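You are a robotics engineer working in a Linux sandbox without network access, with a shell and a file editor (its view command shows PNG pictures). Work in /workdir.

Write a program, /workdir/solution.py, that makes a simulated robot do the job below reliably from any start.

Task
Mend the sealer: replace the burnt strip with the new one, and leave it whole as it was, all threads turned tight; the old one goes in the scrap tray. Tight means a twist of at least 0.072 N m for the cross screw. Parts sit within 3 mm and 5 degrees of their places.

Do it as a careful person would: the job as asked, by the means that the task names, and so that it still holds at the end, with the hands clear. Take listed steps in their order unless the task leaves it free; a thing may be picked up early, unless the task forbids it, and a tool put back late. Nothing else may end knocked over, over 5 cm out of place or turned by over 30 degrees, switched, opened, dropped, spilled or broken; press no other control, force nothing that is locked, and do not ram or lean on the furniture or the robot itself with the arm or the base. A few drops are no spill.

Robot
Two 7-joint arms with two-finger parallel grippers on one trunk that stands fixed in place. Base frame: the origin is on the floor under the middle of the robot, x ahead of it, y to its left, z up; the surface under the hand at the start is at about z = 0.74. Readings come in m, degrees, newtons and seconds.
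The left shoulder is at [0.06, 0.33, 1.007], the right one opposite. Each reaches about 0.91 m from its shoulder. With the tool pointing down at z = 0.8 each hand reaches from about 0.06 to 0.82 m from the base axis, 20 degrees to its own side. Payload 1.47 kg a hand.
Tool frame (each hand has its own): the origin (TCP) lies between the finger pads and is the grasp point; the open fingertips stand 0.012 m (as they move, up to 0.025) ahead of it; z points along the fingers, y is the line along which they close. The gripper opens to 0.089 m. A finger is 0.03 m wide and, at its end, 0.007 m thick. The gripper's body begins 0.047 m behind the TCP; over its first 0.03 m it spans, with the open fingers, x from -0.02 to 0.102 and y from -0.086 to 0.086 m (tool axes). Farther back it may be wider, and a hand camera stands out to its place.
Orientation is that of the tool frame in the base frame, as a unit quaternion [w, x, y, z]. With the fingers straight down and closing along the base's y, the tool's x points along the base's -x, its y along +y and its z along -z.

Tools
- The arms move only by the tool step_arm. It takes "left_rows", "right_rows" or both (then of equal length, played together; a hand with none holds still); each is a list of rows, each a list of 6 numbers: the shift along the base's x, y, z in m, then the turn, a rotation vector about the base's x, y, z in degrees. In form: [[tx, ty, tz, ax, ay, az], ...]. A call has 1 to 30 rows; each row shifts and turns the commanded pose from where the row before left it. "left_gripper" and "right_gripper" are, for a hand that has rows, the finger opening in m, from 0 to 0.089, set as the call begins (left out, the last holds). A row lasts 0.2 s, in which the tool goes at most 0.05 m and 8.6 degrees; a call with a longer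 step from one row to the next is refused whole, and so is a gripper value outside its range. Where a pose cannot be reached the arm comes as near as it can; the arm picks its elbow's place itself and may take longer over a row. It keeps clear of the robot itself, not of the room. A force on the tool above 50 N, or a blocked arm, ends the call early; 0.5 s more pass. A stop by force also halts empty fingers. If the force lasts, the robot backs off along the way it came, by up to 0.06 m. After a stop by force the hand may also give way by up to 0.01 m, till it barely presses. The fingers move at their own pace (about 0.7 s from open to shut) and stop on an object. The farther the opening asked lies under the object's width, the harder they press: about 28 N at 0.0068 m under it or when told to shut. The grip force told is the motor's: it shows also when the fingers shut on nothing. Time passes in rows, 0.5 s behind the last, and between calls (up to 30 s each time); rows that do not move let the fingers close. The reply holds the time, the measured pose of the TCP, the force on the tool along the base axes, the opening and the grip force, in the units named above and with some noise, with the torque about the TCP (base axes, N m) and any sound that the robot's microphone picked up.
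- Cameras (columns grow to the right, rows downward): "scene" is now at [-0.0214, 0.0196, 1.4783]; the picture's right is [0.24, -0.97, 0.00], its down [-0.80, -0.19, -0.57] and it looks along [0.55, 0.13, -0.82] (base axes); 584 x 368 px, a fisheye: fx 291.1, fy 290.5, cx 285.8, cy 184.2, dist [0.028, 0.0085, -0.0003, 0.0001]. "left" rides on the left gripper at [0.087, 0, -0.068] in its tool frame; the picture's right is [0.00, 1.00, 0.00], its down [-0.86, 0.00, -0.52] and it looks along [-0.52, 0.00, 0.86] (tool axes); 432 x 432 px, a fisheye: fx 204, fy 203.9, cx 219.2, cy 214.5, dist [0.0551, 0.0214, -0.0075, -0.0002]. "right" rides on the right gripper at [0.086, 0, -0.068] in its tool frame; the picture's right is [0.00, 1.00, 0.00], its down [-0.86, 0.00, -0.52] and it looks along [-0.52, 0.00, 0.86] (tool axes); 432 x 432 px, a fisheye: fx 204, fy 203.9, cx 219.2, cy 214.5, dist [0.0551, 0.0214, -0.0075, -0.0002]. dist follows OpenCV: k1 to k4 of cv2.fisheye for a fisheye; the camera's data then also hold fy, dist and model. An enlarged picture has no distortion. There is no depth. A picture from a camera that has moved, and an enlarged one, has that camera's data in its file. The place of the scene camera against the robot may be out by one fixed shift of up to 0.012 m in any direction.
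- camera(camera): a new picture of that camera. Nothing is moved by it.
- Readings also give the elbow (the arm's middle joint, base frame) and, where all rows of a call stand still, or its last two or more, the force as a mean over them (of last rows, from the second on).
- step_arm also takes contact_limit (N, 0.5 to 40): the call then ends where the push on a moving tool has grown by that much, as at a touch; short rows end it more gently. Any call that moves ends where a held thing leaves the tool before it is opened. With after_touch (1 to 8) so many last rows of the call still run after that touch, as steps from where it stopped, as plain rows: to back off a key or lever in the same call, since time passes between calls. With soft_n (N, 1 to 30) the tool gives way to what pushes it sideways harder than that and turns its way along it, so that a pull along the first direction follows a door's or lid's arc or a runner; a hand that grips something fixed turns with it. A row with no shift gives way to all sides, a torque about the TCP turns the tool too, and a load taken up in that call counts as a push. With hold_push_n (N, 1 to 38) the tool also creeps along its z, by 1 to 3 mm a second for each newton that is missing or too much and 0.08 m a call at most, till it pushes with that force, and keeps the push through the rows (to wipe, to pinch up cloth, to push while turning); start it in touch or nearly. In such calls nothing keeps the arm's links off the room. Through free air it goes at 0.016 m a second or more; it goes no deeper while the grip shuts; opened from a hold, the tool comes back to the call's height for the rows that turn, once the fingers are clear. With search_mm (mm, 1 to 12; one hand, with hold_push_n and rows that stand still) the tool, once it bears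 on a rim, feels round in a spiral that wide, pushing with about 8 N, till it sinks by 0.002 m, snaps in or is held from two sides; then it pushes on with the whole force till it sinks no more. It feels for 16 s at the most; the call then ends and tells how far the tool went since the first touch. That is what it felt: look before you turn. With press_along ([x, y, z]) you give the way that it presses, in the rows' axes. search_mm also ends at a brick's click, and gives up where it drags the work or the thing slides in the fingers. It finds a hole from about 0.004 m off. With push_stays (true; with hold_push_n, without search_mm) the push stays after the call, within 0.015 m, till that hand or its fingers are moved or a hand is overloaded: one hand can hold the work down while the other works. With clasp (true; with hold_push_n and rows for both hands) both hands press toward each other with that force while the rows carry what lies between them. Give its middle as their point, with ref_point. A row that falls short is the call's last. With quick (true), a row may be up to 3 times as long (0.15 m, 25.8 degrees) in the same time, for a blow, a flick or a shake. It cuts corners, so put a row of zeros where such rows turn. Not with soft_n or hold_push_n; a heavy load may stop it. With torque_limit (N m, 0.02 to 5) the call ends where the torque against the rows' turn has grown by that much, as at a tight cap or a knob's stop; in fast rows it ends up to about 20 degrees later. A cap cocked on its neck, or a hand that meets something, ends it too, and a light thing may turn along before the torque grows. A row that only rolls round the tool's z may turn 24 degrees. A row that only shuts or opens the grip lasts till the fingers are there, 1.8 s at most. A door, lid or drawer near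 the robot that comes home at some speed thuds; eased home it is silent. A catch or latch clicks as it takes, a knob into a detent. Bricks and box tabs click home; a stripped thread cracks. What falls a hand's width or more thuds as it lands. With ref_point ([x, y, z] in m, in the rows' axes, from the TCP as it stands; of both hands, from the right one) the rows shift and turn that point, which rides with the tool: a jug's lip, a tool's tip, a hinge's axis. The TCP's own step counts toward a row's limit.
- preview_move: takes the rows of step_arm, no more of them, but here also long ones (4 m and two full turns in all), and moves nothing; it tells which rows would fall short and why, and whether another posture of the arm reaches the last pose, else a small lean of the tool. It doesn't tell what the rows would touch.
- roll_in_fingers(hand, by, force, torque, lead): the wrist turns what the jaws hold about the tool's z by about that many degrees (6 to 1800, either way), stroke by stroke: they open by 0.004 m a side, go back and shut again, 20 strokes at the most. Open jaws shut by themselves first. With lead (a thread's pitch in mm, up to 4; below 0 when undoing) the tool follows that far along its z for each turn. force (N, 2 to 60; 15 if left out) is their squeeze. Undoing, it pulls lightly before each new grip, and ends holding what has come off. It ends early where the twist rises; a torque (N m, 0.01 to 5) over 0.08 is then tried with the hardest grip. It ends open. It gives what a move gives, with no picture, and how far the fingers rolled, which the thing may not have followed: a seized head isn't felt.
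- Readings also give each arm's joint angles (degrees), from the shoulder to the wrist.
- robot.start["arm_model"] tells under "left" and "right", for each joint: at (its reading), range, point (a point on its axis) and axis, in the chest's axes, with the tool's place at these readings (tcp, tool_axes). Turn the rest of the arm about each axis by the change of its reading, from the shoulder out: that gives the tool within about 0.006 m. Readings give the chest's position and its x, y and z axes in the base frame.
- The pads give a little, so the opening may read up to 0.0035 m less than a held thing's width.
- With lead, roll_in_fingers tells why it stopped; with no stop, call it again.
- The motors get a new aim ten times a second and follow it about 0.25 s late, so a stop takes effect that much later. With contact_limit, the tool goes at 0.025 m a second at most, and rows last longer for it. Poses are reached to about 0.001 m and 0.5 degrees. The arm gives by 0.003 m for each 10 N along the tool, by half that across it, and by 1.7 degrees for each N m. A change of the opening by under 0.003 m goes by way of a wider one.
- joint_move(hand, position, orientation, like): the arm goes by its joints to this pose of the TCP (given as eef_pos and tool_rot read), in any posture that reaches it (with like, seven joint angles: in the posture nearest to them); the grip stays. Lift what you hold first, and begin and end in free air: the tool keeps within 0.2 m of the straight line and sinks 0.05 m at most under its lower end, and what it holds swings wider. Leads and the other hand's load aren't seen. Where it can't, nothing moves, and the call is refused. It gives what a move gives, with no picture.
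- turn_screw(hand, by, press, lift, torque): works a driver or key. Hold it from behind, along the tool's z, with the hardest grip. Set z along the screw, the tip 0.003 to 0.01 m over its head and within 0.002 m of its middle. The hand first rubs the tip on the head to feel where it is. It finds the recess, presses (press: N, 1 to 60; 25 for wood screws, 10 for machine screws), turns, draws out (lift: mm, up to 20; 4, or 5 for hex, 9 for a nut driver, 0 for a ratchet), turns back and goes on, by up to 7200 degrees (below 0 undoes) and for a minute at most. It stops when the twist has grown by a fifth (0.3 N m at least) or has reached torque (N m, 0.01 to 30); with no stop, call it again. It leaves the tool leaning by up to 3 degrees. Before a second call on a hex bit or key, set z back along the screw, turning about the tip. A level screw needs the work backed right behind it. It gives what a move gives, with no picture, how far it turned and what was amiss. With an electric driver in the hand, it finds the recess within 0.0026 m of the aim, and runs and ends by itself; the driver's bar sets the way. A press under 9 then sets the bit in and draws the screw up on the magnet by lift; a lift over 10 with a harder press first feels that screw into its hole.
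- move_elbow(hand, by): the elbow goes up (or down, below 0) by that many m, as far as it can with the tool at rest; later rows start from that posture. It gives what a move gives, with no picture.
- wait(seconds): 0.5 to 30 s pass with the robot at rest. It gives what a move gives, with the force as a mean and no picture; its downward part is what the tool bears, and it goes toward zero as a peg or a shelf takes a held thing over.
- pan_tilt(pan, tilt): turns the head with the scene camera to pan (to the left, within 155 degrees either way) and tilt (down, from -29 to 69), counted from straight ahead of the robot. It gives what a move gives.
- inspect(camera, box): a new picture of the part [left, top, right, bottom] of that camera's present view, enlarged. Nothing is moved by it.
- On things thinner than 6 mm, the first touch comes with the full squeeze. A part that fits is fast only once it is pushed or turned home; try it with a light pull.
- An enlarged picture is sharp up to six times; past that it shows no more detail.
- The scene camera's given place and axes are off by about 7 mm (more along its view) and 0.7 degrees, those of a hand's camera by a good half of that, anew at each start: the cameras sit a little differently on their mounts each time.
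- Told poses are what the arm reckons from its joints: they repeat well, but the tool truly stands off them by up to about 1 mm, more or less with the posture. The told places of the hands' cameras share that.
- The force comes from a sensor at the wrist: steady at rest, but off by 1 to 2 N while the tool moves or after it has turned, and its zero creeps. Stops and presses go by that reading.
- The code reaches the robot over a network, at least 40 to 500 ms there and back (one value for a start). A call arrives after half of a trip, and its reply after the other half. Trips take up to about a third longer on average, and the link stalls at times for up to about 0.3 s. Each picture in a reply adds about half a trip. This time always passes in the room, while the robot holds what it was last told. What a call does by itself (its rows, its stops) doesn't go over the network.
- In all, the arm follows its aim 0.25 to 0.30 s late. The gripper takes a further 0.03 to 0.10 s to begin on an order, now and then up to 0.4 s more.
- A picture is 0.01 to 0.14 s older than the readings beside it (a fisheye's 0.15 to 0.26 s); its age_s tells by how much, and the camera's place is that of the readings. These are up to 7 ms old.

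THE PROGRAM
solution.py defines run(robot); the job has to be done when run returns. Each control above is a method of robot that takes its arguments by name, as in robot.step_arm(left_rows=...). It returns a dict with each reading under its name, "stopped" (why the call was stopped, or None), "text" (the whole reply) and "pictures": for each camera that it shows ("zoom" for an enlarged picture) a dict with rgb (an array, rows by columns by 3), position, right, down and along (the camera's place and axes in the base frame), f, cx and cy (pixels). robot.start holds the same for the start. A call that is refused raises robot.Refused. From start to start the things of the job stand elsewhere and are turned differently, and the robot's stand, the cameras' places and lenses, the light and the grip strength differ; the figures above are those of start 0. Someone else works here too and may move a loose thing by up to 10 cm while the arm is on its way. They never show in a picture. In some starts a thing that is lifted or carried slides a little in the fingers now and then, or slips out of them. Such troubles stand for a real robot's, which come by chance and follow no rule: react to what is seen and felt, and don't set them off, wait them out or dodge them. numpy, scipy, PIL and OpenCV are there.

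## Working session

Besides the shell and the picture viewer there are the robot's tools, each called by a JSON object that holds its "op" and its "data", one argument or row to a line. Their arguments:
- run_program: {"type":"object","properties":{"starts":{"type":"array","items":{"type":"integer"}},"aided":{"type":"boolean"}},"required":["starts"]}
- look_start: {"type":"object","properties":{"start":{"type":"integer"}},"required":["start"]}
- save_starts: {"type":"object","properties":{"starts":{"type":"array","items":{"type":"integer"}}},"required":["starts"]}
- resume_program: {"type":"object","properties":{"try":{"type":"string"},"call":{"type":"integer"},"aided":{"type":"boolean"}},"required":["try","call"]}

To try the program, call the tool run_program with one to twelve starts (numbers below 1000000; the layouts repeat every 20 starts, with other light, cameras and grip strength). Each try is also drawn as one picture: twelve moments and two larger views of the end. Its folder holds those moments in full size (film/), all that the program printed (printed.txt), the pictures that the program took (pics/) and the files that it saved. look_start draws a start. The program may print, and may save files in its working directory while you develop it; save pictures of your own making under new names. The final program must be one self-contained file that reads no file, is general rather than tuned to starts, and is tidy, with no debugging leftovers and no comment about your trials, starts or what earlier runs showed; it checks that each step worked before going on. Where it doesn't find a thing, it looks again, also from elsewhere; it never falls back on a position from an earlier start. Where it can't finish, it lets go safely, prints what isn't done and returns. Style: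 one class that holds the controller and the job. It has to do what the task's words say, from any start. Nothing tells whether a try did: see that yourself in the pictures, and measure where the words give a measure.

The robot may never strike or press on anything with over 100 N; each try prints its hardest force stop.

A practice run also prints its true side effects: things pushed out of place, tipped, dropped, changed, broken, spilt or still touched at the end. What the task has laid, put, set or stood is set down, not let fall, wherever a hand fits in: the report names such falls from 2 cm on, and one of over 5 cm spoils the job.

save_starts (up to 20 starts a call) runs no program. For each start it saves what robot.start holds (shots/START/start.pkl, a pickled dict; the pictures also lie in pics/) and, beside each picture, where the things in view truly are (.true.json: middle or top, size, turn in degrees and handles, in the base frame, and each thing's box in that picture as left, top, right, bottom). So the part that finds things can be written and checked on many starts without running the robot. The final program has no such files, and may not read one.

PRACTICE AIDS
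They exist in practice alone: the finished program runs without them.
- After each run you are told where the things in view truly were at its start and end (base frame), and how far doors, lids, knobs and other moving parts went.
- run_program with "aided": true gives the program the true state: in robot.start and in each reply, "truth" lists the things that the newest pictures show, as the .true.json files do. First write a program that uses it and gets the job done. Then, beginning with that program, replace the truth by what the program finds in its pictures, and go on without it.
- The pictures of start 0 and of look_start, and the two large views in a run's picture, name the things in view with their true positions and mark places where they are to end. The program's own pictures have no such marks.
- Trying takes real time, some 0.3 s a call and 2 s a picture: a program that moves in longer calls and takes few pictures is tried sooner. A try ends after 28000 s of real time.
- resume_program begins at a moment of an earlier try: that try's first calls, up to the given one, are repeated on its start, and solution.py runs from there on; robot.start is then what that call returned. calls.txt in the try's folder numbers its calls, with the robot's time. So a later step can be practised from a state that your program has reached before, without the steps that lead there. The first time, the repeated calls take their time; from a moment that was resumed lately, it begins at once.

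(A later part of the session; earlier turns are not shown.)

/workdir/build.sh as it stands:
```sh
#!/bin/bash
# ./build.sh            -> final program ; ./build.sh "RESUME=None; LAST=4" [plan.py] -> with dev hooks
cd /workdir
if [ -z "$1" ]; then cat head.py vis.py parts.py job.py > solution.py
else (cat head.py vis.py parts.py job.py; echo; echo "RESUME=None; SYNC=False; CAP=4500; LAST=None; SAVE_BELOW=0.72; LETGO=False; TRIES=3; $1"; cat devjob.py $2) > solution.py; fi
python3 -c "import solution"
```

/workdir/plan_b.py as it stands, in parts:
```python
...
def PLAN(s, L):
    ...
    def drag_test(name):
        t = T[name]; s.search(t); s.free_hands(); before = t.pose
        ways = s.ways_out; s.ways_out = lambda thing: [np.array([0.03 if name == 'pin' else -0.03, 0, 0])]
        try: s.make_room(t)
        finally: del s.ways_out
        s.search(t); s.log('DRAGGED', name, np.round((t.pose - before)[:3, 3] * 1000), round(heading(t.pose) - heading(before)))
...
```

```bash
cd /workdir && sed -n 286,293p job.py; echo ......; sed -n 561,1100p job.py
```

```text
        return nudge(told, self.correction.get(camera, np.zeros(6)))

    def snap(self, camera, point=None, size=None):
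        """A picture: the whole view, or an enlarged one of 'size' m round a point (None if out of view)."""
        if not self.settled:
            self.act(camera, "wait", seconds=0.5)
        if point is None:
            view = self.cameras[camera] = make_view(self.call("camera", camera=camera)["pictures"][camera])
......
    @staticmethod
    def top_face(thing, pose):
        """The face that is uppermost when a thing has that pose: its axes and its width."""
        return max(thing.kind.faces, key=lambda face: (pose @ face[0])[2, 2])

    def choose_grip(self, hand, thing, proper, pose=None):
        """The tool's pose in the thing's axes for a grip from above; None if the hand has no reach or no room.

        A proper grip is the one to fit the thing with; any other serves to lay it elsewhere.
        """
        _, along, tips, side = thing.kind.grip
        if side == 0:
            side = -SIDE[hand]
            if pose is None and abs(heading(thing.pose)) > 90:
                thing.pose = thing.pose @ turn(z=180)
        pose = thing.pose if pose is None else pose
        axes, width = self.top_face(thing, pose)
        slides = (0, 15, -15, 30, -30, 50, -50) if len(thing.kind.faces) == 4 else (0,)
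        leans = (0,) if "screw" in thing.name else (0, 25, -25)
        stands = [(0, 0)] if proper else [(lean, flip) for lean in leans for flip in (0, 180)]
        grips = (axes @ shift(0, (along * side + slide) * MM, (tips + 0.2 * abs(lean)) * MM) @ turn(z=flip - 90 * side)
                 @ DOWN @ turn(y=lean) @ shift(z=-fingertips(width) * MM) for lean, flip in stands for slide in slides)
        points = filling(gripper(width + 0.7 * thing.kind.play, camera=True))
        snug = pose is thing.pose and self.expected(thing, pose)
        return next((grip for grip in grips if (pose @ grip)[2, 2] < -0.75 and self.reaches(hand, pose @ grip)
                     and (snug or not self.bumps(apply(pose @ grip, points), -0.001, [thing.name]))), None)

    def pick(self, hand, thing, proper=True):
        """Ends with the thing in the hand's fingers, not yet lifted."""
        for go in range(10):
            if thing.hand == hand and (thing.proper or not proper):
                return
            self.free_hands(but=thing)
            self.search(thing)
            if thing.hand:
                self.park(thing.hand, thing.name, hand)
                continue
            helpers = [one for one in (hand, OTHER[hand]) if self.choose_grip(one, thing, False) is not None]
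            grip = self.choose_grip(hand, thing, proper)
            if grip is not None:
                self.prepare(hand)
                self.reach_for(hand, thing, grip, by_feel=go > 1)
                thing.proper = proper and grip[2, 2] < -0.9
            elif helpers:
                self.park(helpers[0], thing.name, hand)
            else:
                self.make_room(thing)
        raise RuntimeError(f"the {thing.name} could not be gripped")

    def reach_for(self, hand, thing, grip, by_feel):
        """One go at gripping a thing. It is looked at on the way down, since it may have been moved.

        By feel, the hand goes on even if the close views show too little.
        """
        axes, width = self.top_face(thing, thing.pose)
        top = apply(inv(axes), filling(thing.kind.form))[:, 2].max() - thing.kind.grip[2] * MM + 0.004

        def aim(height):
            return thing.pose @ shift(*axes[:3, 2] * height) @ grip

        self.travel(hand, aim(top + 0.046))
        self.set_fingers(hand, width + thing.kind.play)
        for height, play in ((top + 0.046, 15), (top, 5), (0, 4)):
            if height == 0:
                self.glide(hand, aim(top), 0.004)
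            goal = aim(height)
            touched = height <= top and self.glide(hand, goal, 0.004 if height else 0.0015, touch=3.5)
            blocked = touched and apart(goal, self.tool[hand])[2] < -2.5
            if touched and not blocked and "screw" not in thing.name:
                self.back_off(hand, 0.001)
            seen = self.measure(thing, self.look(hand, thing)) or height == 0 or (by_feel and height == top)
            if blocked or not seen or np.abs(apart(goal, aim(height))).max() > play:
                if height <= top:
                    self.back_off(hand, top + 0.02 - height)
                if not seen:
                    self.lose(thing)
                return
        self.glide(hand, aim(0) @ shift(z=apart(aim(0), self.aim[hand])[2] * MM), 0.004)
        self.set_fingers(hand, 0)
        if abs(self.opening(hand) - width) > (1.5 if width < 10 else 4.5):
            self.set_fingers(hand, width + thing.kind.play)
            self.back_off(hand, top + 0.02)
            self.lose(thing)
            return
        thing.rested = thing.pose
        self.take_hold(hand, thing, grip, width)

    def take_hold(self, hand, thing, grip, width):
        """The shut fingers have drawn the thing to their middle and square to them."""
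        held = inv(self.tool[hand]) @ thing.pose
        held = turn(*np.degrees(np.cross((held @ grip)[:3, 1], (0, 1, 0)))) @ held
        held[1, 3] -= (held @ grip)[1, 3]
        thing.doubt = END_ON if "screw" in thing.name or grip is FROM_BEHIND else IN_FINGERS
        thing.hand, thing.grip, thing.width = hand, inv(held), width
        self.set_tool(hand, self.tool[hand])

    def ways_out(self, thing):
        """The straight ways along which a thing can be dragged to where a hand can grip it, shortest first."""
        ways = []
        for angle in range(0, 360, 45):
            roomy = False
            for length in np.arange(0.008, 0.26, 0.008):
                way = turn(z=angle)[:3, 0] * length
                pose = shift(*way) @ thing.pose
                if self.sunk(thing, pose, 0.6) or not self.over_board([pose[:3, 3]], 25)[0] and length > 0.06:
                    break
                before, roomy = roomy, any(self.choose_grip(hand, thing, False, pose) is not None for hand in SIDE)
                if before and roomy:
                    ways.append(way)
                    break
        return sorted(ways, key=np.linalg.norm)

    def make_room(self, thing):
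        """Shifts a thing that cannot be gripped as it lies.

        Shut fingers press on its top and drag it; a screw that stands on its head is swept over instead.
        """
        points, fingers = apply(thing.pose, filling(thing.kind.form)), filling(gripper(0, camera=True))
        middle, upended = points.mean(0), "screw" in thing.name and thing.pose[2, 2] < -0.7
        middle[2] = points[np.linalg.norm((points - middle)[:, :2], axis=1) < 0.025, 2].max() - 0.007 * upended
        presses = [shift(*middle) @ turn(z=angle) @ DOWN @ shift(aside * MM, 0, -fingertips(0) * MM)
                   for aside in (0, 6, -6, 12, -12) for angle in (90, -90, 180, 0)]
        ways = [turn(z=angle)[:3, 0] * 0.03 for angle in (180, 90, 270, 0)] if upended else self.ways_out(thing)
        for way, press, hand in product(ways, presses, sorted(SIDE, key=lambda one: -SIDE[one] * middle[1])):
            path = [shift(*way * (share - upended)) @ press for share in np.linspace(0, 1, 7)]
            if all(self.reaches(hand, pose) and not self.bumps(apply(pose, fingers), 0, [thing.name]) for pose in path):
                return self.drag(hand, thing, path[0], way, not upended)
        self.lose(thing)
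        raise RuntimeError(f"the {thing.name} lies out of reach")

    def drag(self, hand, thing, start, way, pressing):
        self.prepare(hand)
        self.set_fingers(hand, 0)
        self.travel(hand, raised(start, 0.02))
        self.lose(thing)
        self.glide(hand, raised(start, -0.012 * pressing), 0.0015, touch=3)
        count = min(int(np.linalg.norm(way) / 0.002), 30)
        rows = [[*map(float, way / count), 0.0, 0.0, 0.0]] * count
        self.act(hand, "step_arm", **{hand + "_rows": rows}, **{"hold_push_n": 5} if pressing else {"contact_limit": 5})
        self.aim[hand], thing.last = self.tool[hand], self.tool[hand]
        self.back_off(hand, 0.03)

    def lift(self, hand, thing, proper=True):
        """Picks a thing up and draws it clear of where it was."""
        self.pick(hand, thing, proper)
        way = np.array([0, 0, 0.03 if thing.name == "arm" else 0.018])
        if thing.name == "pin":
            across, along, up = apart(self.things["body"].pose @ PLACES["pin"], thing.pose)[:3]
            if np.hypot(across, up) < 6 and along > -49:
                way = (self.things["body"].pose @ PLACES["pin"])[:3, 1] * (-50 - along) * MM
        goal, screwed = shift(*way) @ self.aim[hand], "screw" in thing.name and self.in_place(thing, 8)
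        if self.glide(hand, goal, 0.003, touch=5) if screwed else not self.pull(hand, goal):
            if screwed:
                self.threaded[thing.name] = False
            self.release(hand, thing, thing.rested)
            raise RuntimeError(f"the {thing.name} does not come free")

    def place(self, hand, thing, base, offset, way, within=None, wall=(0, 0, 0)):
        """Brings the held thing to base.pose @ offset, the last stretch from 'way' (mm, in its axes), and lets go.

        With 'within' (mm) it is a close fit: the base is measured too, and the way in is felt for if need be.
        With 'wall' (mm) it is set down that far from a wall and then pushed against it.
        Where the thing or the hand hides the base from straight above, that is measured from beside.
        A thing that cannot be made out in the fingers is laid down by touch.
        """
        length, across = np.linalg.norm(way), EYE[np.equal(way, 0)]
        covering = within and (thing.name == "arm" or thing.grip[2, 2] > -0.7)
        thing.bound = base.pose @ offset

        def aim(gap, aside=(0, 0)):
            return base.pose @ offset @ shift(*(np.multiply(way, gap / length) + aside @ across - wall) * MM) @ thing.grip

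        def sight(base_too):
            views = self.look(hand, thing, *([base] if base_too else []))
            seen = self.check_grip(thing, views)
            if within and base.name == "body" and not thing.proper:
                raise RuntimeError(f"the {thing.name} has shifted in the fingers")
            if base_too:
                self.measure(base, views)
            return seen

        def short():
            return apart(base.pose @ offset, thing.pose)[:3] @ way / length

        self.travel(hand, shift(-0.09 if covering else 0, 0, 0.035) @ aim(length))
        if not sight(within) and not within:
            self.glide(hand, aim(-25), 0.0012, touch=4)
            return self.release(hand, thing, thing.pose)
        self.glide(hand, raised(aim(length), 0.035), 0.01)
        if self.glide(hand, aim(length), 0.004, touch=4):
            self.back_off(hand, 0.02)
            raise RuntimeError(f"something is in the way of the {thing.name}")
        for _ in range(3 if within else 1):
            sight(within and not covering)
            step = apart(self.aim[hand], aim(length))
            self.glide(hand, aim(length), 0.004)
            if np.abs(step).max() < 1:
                break
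        self.feel_in(hand, aim, short, within, 10 if thing.name == "pin" else 4)
        if within:
            self.measure(thing, self.look(hand, thing))
        gap = short()
        if gap > (within or 7):
            self.aim[hand] = self.tool[hand]
            self.pull(hand, shift(*(aim(length) - aim(gap))[:3, 3]) @ self.aim[hand])
            raise RuntimeError(f"the {thing.name} stopped {gap:.1f} mm short of its place")
        if any(wall) and not self.glide(hand, shift(*base.pose[:3, :3] @ wall * 2.2 * MM) @ self.aim[hand], 0.001, touch=5):
            raise RuntimeError(f"the {thing.name} has not met its stop")
        self.release(hand, thing, base.pose @ offset)

    def feel_in(self, hand, aim, short, within, push):
        """Moves a thing in till it touches. If a close fit stops short, it is eased off and tried a little aside."""
        deepest, tries, aside = np.inf, None, FEELING[0]
        while True:
            self.glide(hand, aim(-3 if within else -5, aside), 0.0012, touch=push)
            gap, before = short(), aside
            if gap < deepest - 1.5:
                deepest, tries = gap, iter(FEELING[0 if aside.any() else 1:])
            aside = next(tries, None)
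            if not within or gap <= within or aside is None:
                return
            self.pull(hand, aim(gap + 1.6, before))
            self.glide(hand, aim(gap + 1.6, aside), 0.004, touch=push)

    def release(self, hand, thing, pose):
        """Opens the fingers, backs away and sees that the thing lies near that pose."""
        thing.hand, thing.pose, thing.rested, thing.bound, thing.doubt = None, pose, pose, None, AT_REST
        self.set_fingers(hand, thing.width + min(thing.kind.play, 10))
        self.back_off(hand, 0.03)
        self.glide(hand, self.aim[hand] @ shift(z=-0.025))
        if not self.measure(thing, self.look(hand, thing)):
            self.lose(thing)
            self.search(thing)
        if np.linalg.norm((thing.pose - pose)[:3, 3]) > 0.02:
            raise RuntimeError(f"the {thing.name} is not where it was let go")

    def set_down(self, hand, thing, wish, taker=None):
        """Lays the held thing on the free spot of the board nearest to the wish; a taker must reach it there."""
        body, own = self.things["body"], filling(thing.kind.form)
        points = np.vstack([own, apply(thing.grip, filling(gripper(thing.width + 16, True)))])
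        ticks = np.arange(-0.2, 0.21, 0.01)
        for x, y in sorted(((x, y) for x in ticks for y in ticks), key=lambda step: np.hypot(*step)):
            goal = shift(x, y) @ wish
            if self.over_board(apply(goal, own), 12).all() and self.reaches(hand, goal @ thing.grip) \
                    and all(np.linalg.norm(goal[:2, 3] - spot) > 0.035 for spot in self.blocked) \
                    and not self.bumps(apply(goal, points), 0.006, [thing.name]) \
                    and (not taker or self.choose_grip(taker, thing, True, goal) is not None):
                try:
                    return self.place(hand, thing, body, inv(body.pose) @ goal, 10 * goal[2, :3].round())
                except RuntimeError as error:
                    if "in the way" in str(error) or "short of its place" in str(error):
                        self.blocked.append(goal[:2, 3])
                    raise
        raise RuntimeError(f"there is no room for the {thing.name}")

    def stow(self, screw):
        """Stands a screw in its holder; for one that lay on its side the hand tips over."""
        holder, body = self.things[screw.name.replace("screw", "holder")], self.things["body"]
        holder.pose = shift(*(holder.pose - body.pose)[:3, 3]) @ body.pose
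        if screw.grip[2, 2] > -0.7:
            self.travel("right", raised(holder.pose, 0.09) @ turn(z=-90) @ DOWN)
        self.place("right", screw, holder, np.eye(4), (0, 0, 16), 7)

    def park(self, hand, name, taker):
        """One hand lays a thing aside, right side up, where the taker can get a proper grip on it."""
        thing = self.things[name]
        self.lift(hand, thing, proper=False)
        if "screw" in name and hand == "right" and thing.grip[2, 0] > -0.5:
            return self.stow(thing)
        while len(thing.kind.faces) == 4 and thing.grip[2, 2] > -0.5:
            self.roll_over(thing)
        self.set_down(thing.hand, thing, self.on_board(*PARKING[name]) @ thing.kind.lies[0], taker)

    def free_hands(self, but=None):
        for hand in SIDE:
            thing = self.held(hand)
            if thing is None or thing is but:
                continue
            if thing.name == "driver":
                self.put_driver_back()
            else:
                self.park(hand, thing.name, hand)

    def hand_over(self, thing, grip, width):
        """The other hand takes a held thing with that grip, and the giver backs away."""
        giver, taker = thing.hand, OTHER[thing.hand]
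        self.set_fingers(taker, width + 39)
        self.travel(taker, thing.pose @ grip @ shift(z=-0.1))
        if self.glide(taker, thing.pose @ grip, 0.004, touch=5):
            raise RuntimeError("the hands met wrongly")
        if grip is FROM_BEHIND and self.glide(taker, self.aim[taker] @ shift(z=0.0205), 0.002, touch=3.5):
            self.back_off(taker, 0.001)
        self.set_fingers(taker, 0)
        if not -5 < self.opening(taker) - width < 9:
            raise RuntimeError(f"the {taker} hand missed the {thing.name}")
        self.take_hold(taker, thing, grip, width)
        self.set_fingers(giver, self.opening(giver) + 30)
        self.glide(giver, self.aim[giver] @ shift(z=-0.1), 0.015)

    def roll_over(self, thing):
        """Passes a bar to the other hand, which grips it a quarter turn nearer to its top."""
        giver, taker, options = thing.hand, OTHER[thing.hand], []
        for angle in (180, 0):
            stand = turn(z=angle) @ DOWN
            stand = shift((self.things["body"].pose - stand @ inv(thing.grip))[0, 3], 0, 0.97) @ stand
            options.append((*self.top_face(thing, turn(x=90 * SIDE[taker]) @ stand @ inv(thing.grip)), stand))
        axes, width, stand = max(options, key=lambda option: option[0][2, 2].round())
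        self.travel(giver, stand)
        self.check_grip(thing, self.look(giver, thing))
        along = thing.grip[1, 3] + (0.048 if thing.grip[1, 3] < 0.005 else -0.048)
        grips = [axes @ shift(0, along, thing.kind.grip[2] * MM) @ turn(z=angle) @ DOWN @ shift(z=-fingertips(width) * MM)
                 for angle in (90, -90)]
        self.hand_over(thing, max(grips, key=lambda grip: (thing.pose @ grip)[0, 0]), width)
        self.stand_by(giver)
        self.travel(taker, shift(*self.aim[taker][:3, 3]) @ turn(z=180) @ DOWN)

    # ------------------------------------------------------------ the steps

    def take_out(self, name):
        screw, holder = self.things[name], self.things[name.replace("screw", "holder")]
        for _ in range(3):
            self.undo(name)
            if not screw.hand and np.linalg.norm(apart(holder.pose, screw.pose)[:3]) < 6 and screw.pose[2, 2] > 0.9:
                return
            self.park("right", name, "right")
        raise RuntimeError(f"the {name} is not in its holder")

    def scrap(self):
        thing, tray = self.things["burnt strip"], self.things["tray"]
        self.search(tray)
        self.lift("right", thing)
        self.travel("right", raised(tray.pose, 0.05) @ turn(z=180 * (abs(heading(tray.pose)) > 90)) @ thing.grip)
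        if not self.measure(tray, [self.snap("right")]):
            self.lose(tray)
            raise RuntimeError("the tray is not where it was")
        self.place("right", thing, tray, shift(z=-16 * MM) @ turn(z=180 * (abs(heading(tray.pose)) > 90)), (0, 0, 10))

    def install(self, hand, name):
        """Fits a part. If it has twice not gone in, it gets a new grip and the part beneath it is set anew."""
        thing, body = self.things[name], self.things["body"]
        way, short, off, wall = FITTING[name.split()[-1]]
        offset = PLACES[name] @ shift(z=THREAD * ("screw" in name))
        thing.balked += bool(thing.hand)
        if thing.balked > 1:
            self.free_hands()
            if name in BENEATH:
                self.install(hand, BENEATH[name])
            thing.balked = 0
        self.lift(hand, thing)
        self.place(hand, thing, body, offset, way, short, wall)
        if not self.in_place(thing, off):
            raise RuntimeError(f"the {name} does not sit right")
        thing.pose = body.pose @ offset

    def wielded(self):
        """Tells whether the left hand holds the driver from behind."""
        driver = self.things["driver"]
        return driver.hand == "left" and driver.grip[1, 2] > 0.6

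    def pass_driver(self):
        """Passes the driver to the other hand: the left one holds it from behind, the right one by its neck."""
        driver = self.things["driver"]
        giver, meeting = driver.hand, shift(self.things["body"].pose[0, 3]) @ MEETING
        aside = shift(meeting[0, 3] - 0.07, -0.25, 0.95) @ turn(z=90) @ DOWN
        loose = giver == "left" and not self.sight_driver()
        self.travel("right", aside)
        if giver == "right" and not (self.check_grip(driver, self.look("right", driver)) and driver.proper):
            raise RuntimeError("the driver has shifted in the fingers")
        self.travel(giver, meeting @ driver.grip)
        if loose:
            self.check_grip(driver, self.look("left", driver))
        self.hand_over(driver, FROM_BEHIND if giver == "right" else BY_NECK, driver.kind.grip[0])
        driver.proper = True
        self.travel("right", aside)

    def fetch_driver(self):
        if not self.wielded():
            self.lift("right", self.things["driver"])
            self.pass_driver()
        self.prepare("left")

    def put_driver_back(self):
        driver = self.things["driver"]
        if self.wielded():
            self.pass_driver()
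        self.lift("right", driver)
        self.stand_by("left")
        self.set_down("right", driver, self.driver_home)

    def tip_over(self, pose, height):
        """The left tool's pose, upright, that has the driver's tip that far over a pose.

        Each time the bit has missed the recess, it comes at another angle.
        """
        upright = turn(z=heading(self.things["body"].pose) + (90, 120, 60)[self.misses % 3]) @ DOWN
        tip = (upright @ inv(self.things["driver"].grip) @ BIT)[:3, 3]
        return shift(*pose[:3, 3] + (0, 0, height) - tip) @ upright

    def sight_driver(self):
        """Feels on the bare board how far the driver stands out of the left hand, then sees how it leans.

        Tells whether it is still held well. A narrow grip means that it has slid down to its very end.
        """
        driver, spot = self.things["driver"], self.on_board(80, 10)
        if self.opening("left") < 24:
            driver.grip[1, 3] = min(driver.grip[1, 3], -0.07)
        self.unwind("left")
        self.travel("left", self.tip_over(spot, 0.045))
        if not self.glide("left", self.tip_over(spot, -0.045), 0.004, touch=4):
            raise RuntimeError("the driver's tip does not reach the board")
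        driver.grip = shift(y=(spot - driver.pose @ BIT)[2, 3]) @ driver.grip
        self.glide("left", raised(self.aim["left"], 0.05), 0.015)
        seen = self.check_grip(driver, self.look("left", driver))
        return seen and driver.grip[1, 2] > np.cos(np.radians(4.5)) and driver.grip[1, 3] > -0.038

    def sight_screw(self, screw):
        """Holds the driver, well gripped, over a screw and measures that; gives how high it stands (m)."""
        body, seat = self.things["body"], PLACES[screw.name]
        self.fetch_driver()
        if not self.sight_driver() or self.misses % 5 == 4:
            self.pass_driver()
            self.fetch_driver()
            self.sight_driver()
        self.travel("left", self.tip_over(screw.pose, 0.034))
        views = self.look("left", screw, body)
        self.measure(body, views)
        screw.pose = body.pose @ seat @ shift(z=np.clip(apart(body.pose @ seat, screw.pose)[2] * MM, 0, THREAD))
        if not self.measure(screw, views, IN_HOLE):
            self.lose(screw)
            raise RuntimeError(f"the {screw.name} is not to be seen in its hole")
        screw.rested = screw.pose
        return apart(body.pose @ seat, screw.pose)[2] * MM

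    def drive(self, screw, by, torque):
        """One spell of turning a screw; gives why it ended and how far it turned."""
        goal = self.tip_over(screw.pose, 0.0095)
        self.glide("left", raised(goal, 0.0145), 0.004)
        if self.glide("left", goal, 0.002, touch=4):
            self.back_off("left", 0.005)
        reply = self.act("left", "turn_screw", hand="left", by=by, press=10, lift=4, torque=torque)
        why, turned = reply["stopped"] or "", abs(reply.get("turned") or 0)
        self.misses = 0 if turned > 150 or "twist has grown" in why else self.misses + 1
        self.back_off("left", 0.03)
        return why, turned

    def undo(self, name):
        """Turns a screw out a little past its thread's end; much farther could cock it and wrench the driver.

        For a screw that is still in its thread, self.threaded tells whether the last spell seemed to end that.
        """
        screw = self.things[name]
        for _ in range(20):
            self.search(screw)
            if name not in self.threaded or not self.in_place(screw, 8):
                return
            height = self.sight_screw(screw)
            if self.threaded[name] and height > 0.8 * THREAD:
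                del self.threaded[name]
                screw.pose = self.things["body"].pose @ PLACES[name] @ shift(z=THREAD)
            else:
                rest = float(360 * max(THREAD - height, 0) / PITCH + 400)
                why, turned = self.drive(screw, -rest, 0.4 if height < 0.25 * THREAD else 0.16)
                self.threaded[name] = turned > 0.9 * rest or "no further" in why or "twist has grown" in why
        raise RuntimeError(f"the {name} does not come loose")

    def tighten(self, name):
        """Turns a screw in until it stands low and has twice stopped the driver, the second time at once."""
        screw, stops, turned = self.things[name], 0, None
        self.search(screw)
        if screw.hand or not self.in_place(screw, 8):
            self.install("right", name)
        for _ in range(20):
            if self.sight_screw(screw) > 0.35 * THREAD:
                stops = 0
            elif stops > 1 and turned < 100:
                return
            why, turned = self.drive(screw, 7200, TWIST)
            stops, turned = (stops + 1, turned) if "twist has grown" in why else (stops, np.inf)
        raise RuntimeError(f"the {name} does not get tight")

    def clear_hands(self):
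        for hand in SIDE:
            self.stand_by(hand)

    def recover(self):
        """After a trouble, an empty hand that is close to something opens and backs away."""
        self.aim = dict(self.tool)
        for hand in SIDE:
            if not self.held(hand) and (self.tool[hand][2, 3] < BOARD_TOP + 0.13 or self.tool[hand][2, 2] > -0.9):
                self.set_fingers(hand, self.opening(hand) + 12)
                self.back_off(hand, 0.05)
        for hand in self.correction:
            if abs(self.reading[hand + "_joint angles"][0]) > 150:
                self.unwind(hand)

    def let_go(self):
        """Sets down whatever is still held, and takes the hands away."""
        self.attempt("set things down", self.free_hands)
        self.attempt("clear the hands", self.clear_hands)


def run(robot):
    Job(robot).run()
```

```bash
cd /workdir && cat head.py parts.py
```

```text
"""Mends the pouch sealer: swaps the burnt strip for the new one and puts the sealer together again.

Things are found by their colours and outlines, then measured by fitting models of their edges to
enlarged pictures. Each is measured before it is gripped, in the fingers, and after it is let go.
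"""
from contextlib import suppress
from functools import partial
from itertools import cycle, product
from types import SimpleNamespace



# ---------------------------------------------------------------- the things (sizes in mm)
# A thing's y axis runs along it and its z axis points up. The sealer's own axes lie in the middle of
# its deck, y toward the hinge; the arm, the cover and the strips share them when they are in place.

COLOURS = {"blue": (-0.33, -0.27, -0.15), "black": (0.0, 0.0, -0.3), "red": (0.58, 0.0, -0.2),
           "orange": (0.19, 0.22, -0.09), "brown": (0.08, 0.05, -0.19), "wood": (0.12, 0.2, -0.13)}
BOTH = (-1, 1)
SCREW_HOLES = (-118, 118)
TABLE, BOARD, DECK = ((-225, 330), (-495, 470)), ((-200, 330), (-470, 410)), ((-60, 60), (-190, 190))
DECK_HEIGHT = 62


def kind(pieces, lies=(), spots=(), paint=(), top=0, grip=(0, 0, 0, 0), play=16, faces=(), upsets=None):
    """One kind of thing.

    lies: its poses on a level surface, the usual one first; spots: (x, y, z, size) of what is worth a close
    look; paint: (colour, half width, from y, to y) as it looks from above, at the height 'top';
    grip: (width, how far the fingers stand toward the camera, z of their tips, the camera's side
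    along y, or 0 where both ends are alike); play: how much wider the fingers open for it;
    faces: for each other side that it can be gripped from, the axes that stand in for its own, and the width;
    upsets: its poses on a level surface after a fall.
    """
    upsets = [inv(axes) for axes, _ in faces] if upsets is None else upsets
    return SimpleNamespace(form=shape(*pieces), lies=lies, spots=spots, paint=paint, top=top, grip=grip, play=play,
                           faces=[(np.eye(4), grip[0]), *faces], upsets=upsets,
                           length=np.ptp([patch[2:] for patch in paint] or [0]))


def bar_faces(half, low, high):
    """The sides and the underside of a bar of that section."""
    return [(shift(z=(low + high) / 2 * MM) @ turn(y=roll) @ shift(z=-(low + depth / 2) * MM), width)
            for roll, depth, width in ((90, 2 * half, high - low), (-90, 2 * half, high - low), (180, high - low, 2 * half))]


def either_way(pose):
    return [pose, turn(z=180) @ pose]


def strip(colour):
    return kind([block((-8, 8), (-100, 100), (0, 8), 0.3),
                 *(hole((0, 92 * s, 4 + 4 * up), 2, 2.7, up) for s in BOTH for up in BOTH),
                 block((-1.5, 1.5), (-86.3, 86.3), (7, 8), 0, "z- x+y+ x+y- x-y+ x-y-")],
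                [np.eye(4), shift(z=8 * MM)], [(0, 88 * s, 8, 60) for s in BOTH],
                [(colour, 8, -100, 100), ("line", 1.5, -86, 86)], 8, (16, 0, 1.5, 0), faces=bar_faces(8, 0, 8))


def screw(outward):
    """The fingers grip a screw off their middle: upright to keep clear of the cover, lying to leave its shank free."""
    profile = [(-12, 2), (-11.5, 2.5), (0, 2.5), (0, 4.5), (2.9, 4.5), (4, 3.6)]
    lying = shift(z=4.5 * MM) @ turn(x=-80)
    return kind([lathe(2, (0, 0, 0), profile, [1, 3, 4, 5], [1, 3])], [lying], [(0, 0, -2, 38)],
                [("line", 4.5, 0, 4), ("line", 2.5, -12, 0)], 4, (9, outward, -1, 1), 5.5,
                [(inv(lying) @ shift(0, (12 - outward) * MM, 1.5 * MM), 9)], [shift(z=4 * MM) @ turn(x=180)])


HOLDER = kind([lathe(2, (0, 0, 0), [(-16, 10), (0, 10)], [0, 1]), hole((0, 0, 0), 2, 4, 1)],
              [shift(z=16 * MM)], [(0, 0, 0, 45)], [("wood", 9.5, -9.5, 9.5)], 11)
BODY = [roughly(0.4, block((-42, 42), (-170, 170), (-59, -14), 5)),
        roughly(0.2, block((-34, 34), (-166, 166), (-14, 0), 0, "z-")),
        *(roughly(0.18, block((14 * s, 19 * s)[::s], (139, 165), (0, 44), 0.5, "z- x+y+ x-y+")) for s in BOTH),
        roughly(0.18, block((-19, 19), (163.4, 168.8), (0, 36.4), 0.5, "z- x+y- x-y-")),
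        block((-14, 14), (141.2, 163.4), (0, 20.1), 0.5, "x- x+ y+"),
        *(hole((19 * s, 152, 32), 0, 3.6, s) for s in BOTH), *(hole((0, y, 0), 2, 2.6, 1) for y in SCREW_HOLES),
        *(lathe(2, (0, 92 * s, 0), [(0, 1.9), (5, 1.9), (7.1, 1)], [2], [0]) for s in BOTH),
        roughly(0.18, lathe(2, (0, -150, 0), [(0, 7), (20, 7)], [1]))]
ARM = [roughly(0.18, block((-13, 13), (141, 164.5), (20.5, 43), 0.4, "y-")),
       roughly(0.2, block((-12.9, 12.9), (-169.4, 141), (19.5, 44), 2.6, "y+")),
       roughly(0.35, block((-17, 17), (-166.5, -77.7), (44, 58.5), 5.5)),
       *(hole((13 * s, 152, 32), 0, 3.3, s) for s in BOTH)]
KINDS = {
    "sealer": kind([*BODY, *ARM, bulk((-14, 14), (-129, 129), (0, 12)), bulk((-38, -20), (143, 161), (23, 41))],
                   either_way(shift(z=DECK_HEIGHT * MM)), [(0, 135, 20, 130), (0, -120, 20, 150)], [("blue", 50, -170, 170)], 50),
    "body": kind(BODY, [shift(z=DECK_HEIGHT * MM)], [(0, 140, 20, 100), (0, -135, 0, 110)]),
    "arm": kind(ARM, [shift(z=-15 * MM)], [(0, 145, 43, 70), (0, -90, 52, 70), (0, -160, 52, 70)],
                [("blue", 15, -78, 163), ("black", 17, -168, -78)], 28, (25.8, 20, 24, -1),
                faces=bar_faces(12.9, 19.5, 44),
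                upsets=[shift(z=height * MM) @ turn(x=tilt) @ turn(y=roll) @ shift(z=-32 * MM)
                        for height, tilt, roll in ((15.7, -0.9, 90), (15.7, -0.9, -90), (22, -3.5, 180))]),
    "pin": kind(
        [lathe(1, (0, 0, 0), [(-17.3, 6.9), (-15.3, 9), (0, 9), (0, 3), (42.5, 3), (45, 1.2)], [0, 2], [1, 3, 4])],
        [shift(z=9 * MM)], [(0, 12, 0, 75)], [("red", 9, -17, 0), ("line", 3, 0, 44)], 11, (18, 17.5, -6.5, -1)),
    "cover": kind(
        [block((-14, 14), (-104, 104), (0, 11.8), 0, "z- y+ y-"),
         *(block((-14, 14), (104 * s, 107.2 * s)[::s], (0, 12), 0, "z-") for s in BOTH),
         *(block((-14, 14), (107.2 * s, 128.8 * s)[::s], (0, 3), 0, "z-") for s in BOTH),
         *(hole((0, y, 1.5 + 1.5 * up), 2, 3.3, up) for y in SCREW_HOLES for up in BOTH),
         *(line((14 * s, -128.8, 0), (14 * s, 128.8, 0), (0, 0, -1)) for s in BOTH),
         *(line((-14, 128.8 * s, 0), (14, 128.8 * s, 0), (0, 0, -1)) for s in BOTH)],
        [np.eye(4)], [(0, 112 * s, 5, 65) for s in BOTH], [("orange", 14, -104, 104)], 12, (28, 12, 2.5, 0),
        faces=bar_faces(14, 0, 12)),
    "burnt strip": strip("brown"),
    "new strip": strip("white"),
    "right screw": screw(-5.5),
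    "left screw": screw(5.5),
    "driver": kind(
        [roughly(0.6, lathe(1, (0, 0, 0), [(-53, 8), (-46, 15), (-36.4, 16.1), (-5, 16.1), (10, 15.3), (24.9, 12.3),
                                           (31, 12.3), (42, 12.9), (47, 12), (50.5, 7)], [2, 5], [2, 3, 4, 6, 7])),
         roughly(0.22, lathe(1, (0, 0, 0), [(50.5, 3), (136.7, 3), (149.4, 2.9), (153, 0.4)], [1]))],
        [shift(z=15.2 * MM) @ turn(x=-3.8)], [(0, 15, 0, 110), (0, 135, 0, 55)],
        [("black", 16, -36, 25), ("orange", 12, 25, 50), ("orange", 15, -52, -36), ("line", 3, 50, 150)], 17,
        (27, 38, -10, 1)),
    "right holder": HOLDER,
    "left holder": HOLDER,
    "tray": kind(
        [*(roughly(0.6, line((42.5 * s, -112, 0), (42.5 * s, 112, 0))) for s in BOTH),
         *(roughly(0.6, line((-30, 125 * s, 0), (30, 125 * s, 0))) for s in BOTH), bulk((-42, 42), (-124, 124), (-20, -16)),
         *(bulk((39 * s, 42 * s)[::s], (-124, 124), (-20, 0)) for s in BOTH),
         *(bulk((-42, 42), (121 * s, 124 * s)[::s], (-20, 0)) for s in BOTH)],
        [shift(z=20 * MM)], [(0, 0, 0, 290)], [("red", 42, -125, 125)], 15),
    "fixtures": kind([*(bulk((-150, -110), (y - 5, y + 5), (-62, -54)) for y in (210, 330)),
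                      *(bulk((165 + 0.466 * z, 330), (-40, 380), (z, z + 30)) for z in range(-62, 200, 30))]),
}

# Where the parts belong, in the sealer's axes.
PLACES = {"arm": np.eye(4), "cover": np.eye(4), "burnt strip": np.eye(4), "new strip": np.eye(4),
          "pin": shift(-20.5 * MM, 152 * MM, 32 * MM) @ turn(z=-90),
          "right screw": shift(0, SCREW_HOLES[0] * MM, 3 * MM), "left screw": shift(0, SCREW_HOLES[1] * MM, 3 * MM)}
THREAD, PITCH = 5 * MM, 0.8 * MM


def fingertips(opening):
    """How far (mm) the fingertips stand ahead of the TCP; the fingers swing on links."""
    return np.sqrt(55 ** 2 - (opening / 2 - 9) ** 2) - 29.9


def gripper(opening, camera=False):
    half, tip = opening / 2, fingertips(opening)
    pieces = [bulk((-27, 27), (-50, 50), (-170, -47))]
    for s in BOTH:
        for x, inner, outer, z in ((14.6, 0, 7, (-45, 0)), (12, 3, 12, (-45, -14)), (16, 3, 25, (-70, -42))):
            pieces.append(bulk((-x, x), ((half + inner) * s, (half + outer) * s)[::s], np.add(z, tip)))
        pieces.append(bulk((-16, 16), ((half / 2 + 8) * s, (half + 42) * s)[::s], (-75, tip - 60)))
    if camera:
        pieces += [bulk((27, 104), (-25, 25), (-110, -50)), bulk((-45, 45), (-45, 45), (-260, -100))]
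    return shape(*pieces)


def finger_edges(opening):
    """The outline of the fingers' ends, as their own camera sees it."""
    half, tip = opening / 2, fingertips(opening)
    return shape(*(piece for s in BOTH for piece in (
        line((-9, (half - 0.1) * s, tip - 2.8), (9, (half - 0.1) * s, tip - 2.8), (0, -s, 0)),
        line((-13.4, (half - 0.1) * s, tip - 30), (-13.4, (half - 0.1) * s, tip - 8), (0, -s, 0)),
        line((15, (half + 6.85) * s, tip - 13), (15, (half + 6.85) * s, tip - 5), (1, 0, 0)),
        line((13.9, (half + 2.8) * s, tip - 1), (13.9, (half + 6.6) * s, tip - 1), (1, 0, 0)))))
```

```bash
cd /workdir && sed -i "s/np.array(\[0.03 if name == 'pin' else -0.03, 0, 0\])/np.array([-0.03 if name == 'arm' else 0.03, 0, 0])/" plan_b.py && grep -n "ways_out = lambda" plan_b.py && ./build.sh "MODE='smoke'; CAP=2700; TRIES=3; SAVE_BELOW=0.72" plan_b.py
```

```text
46:        ways = s.ways_out; s.ways_out = lambda thing: [np.array([-0.03 if name == 'arm' else 0.03, 0, 0])]
```

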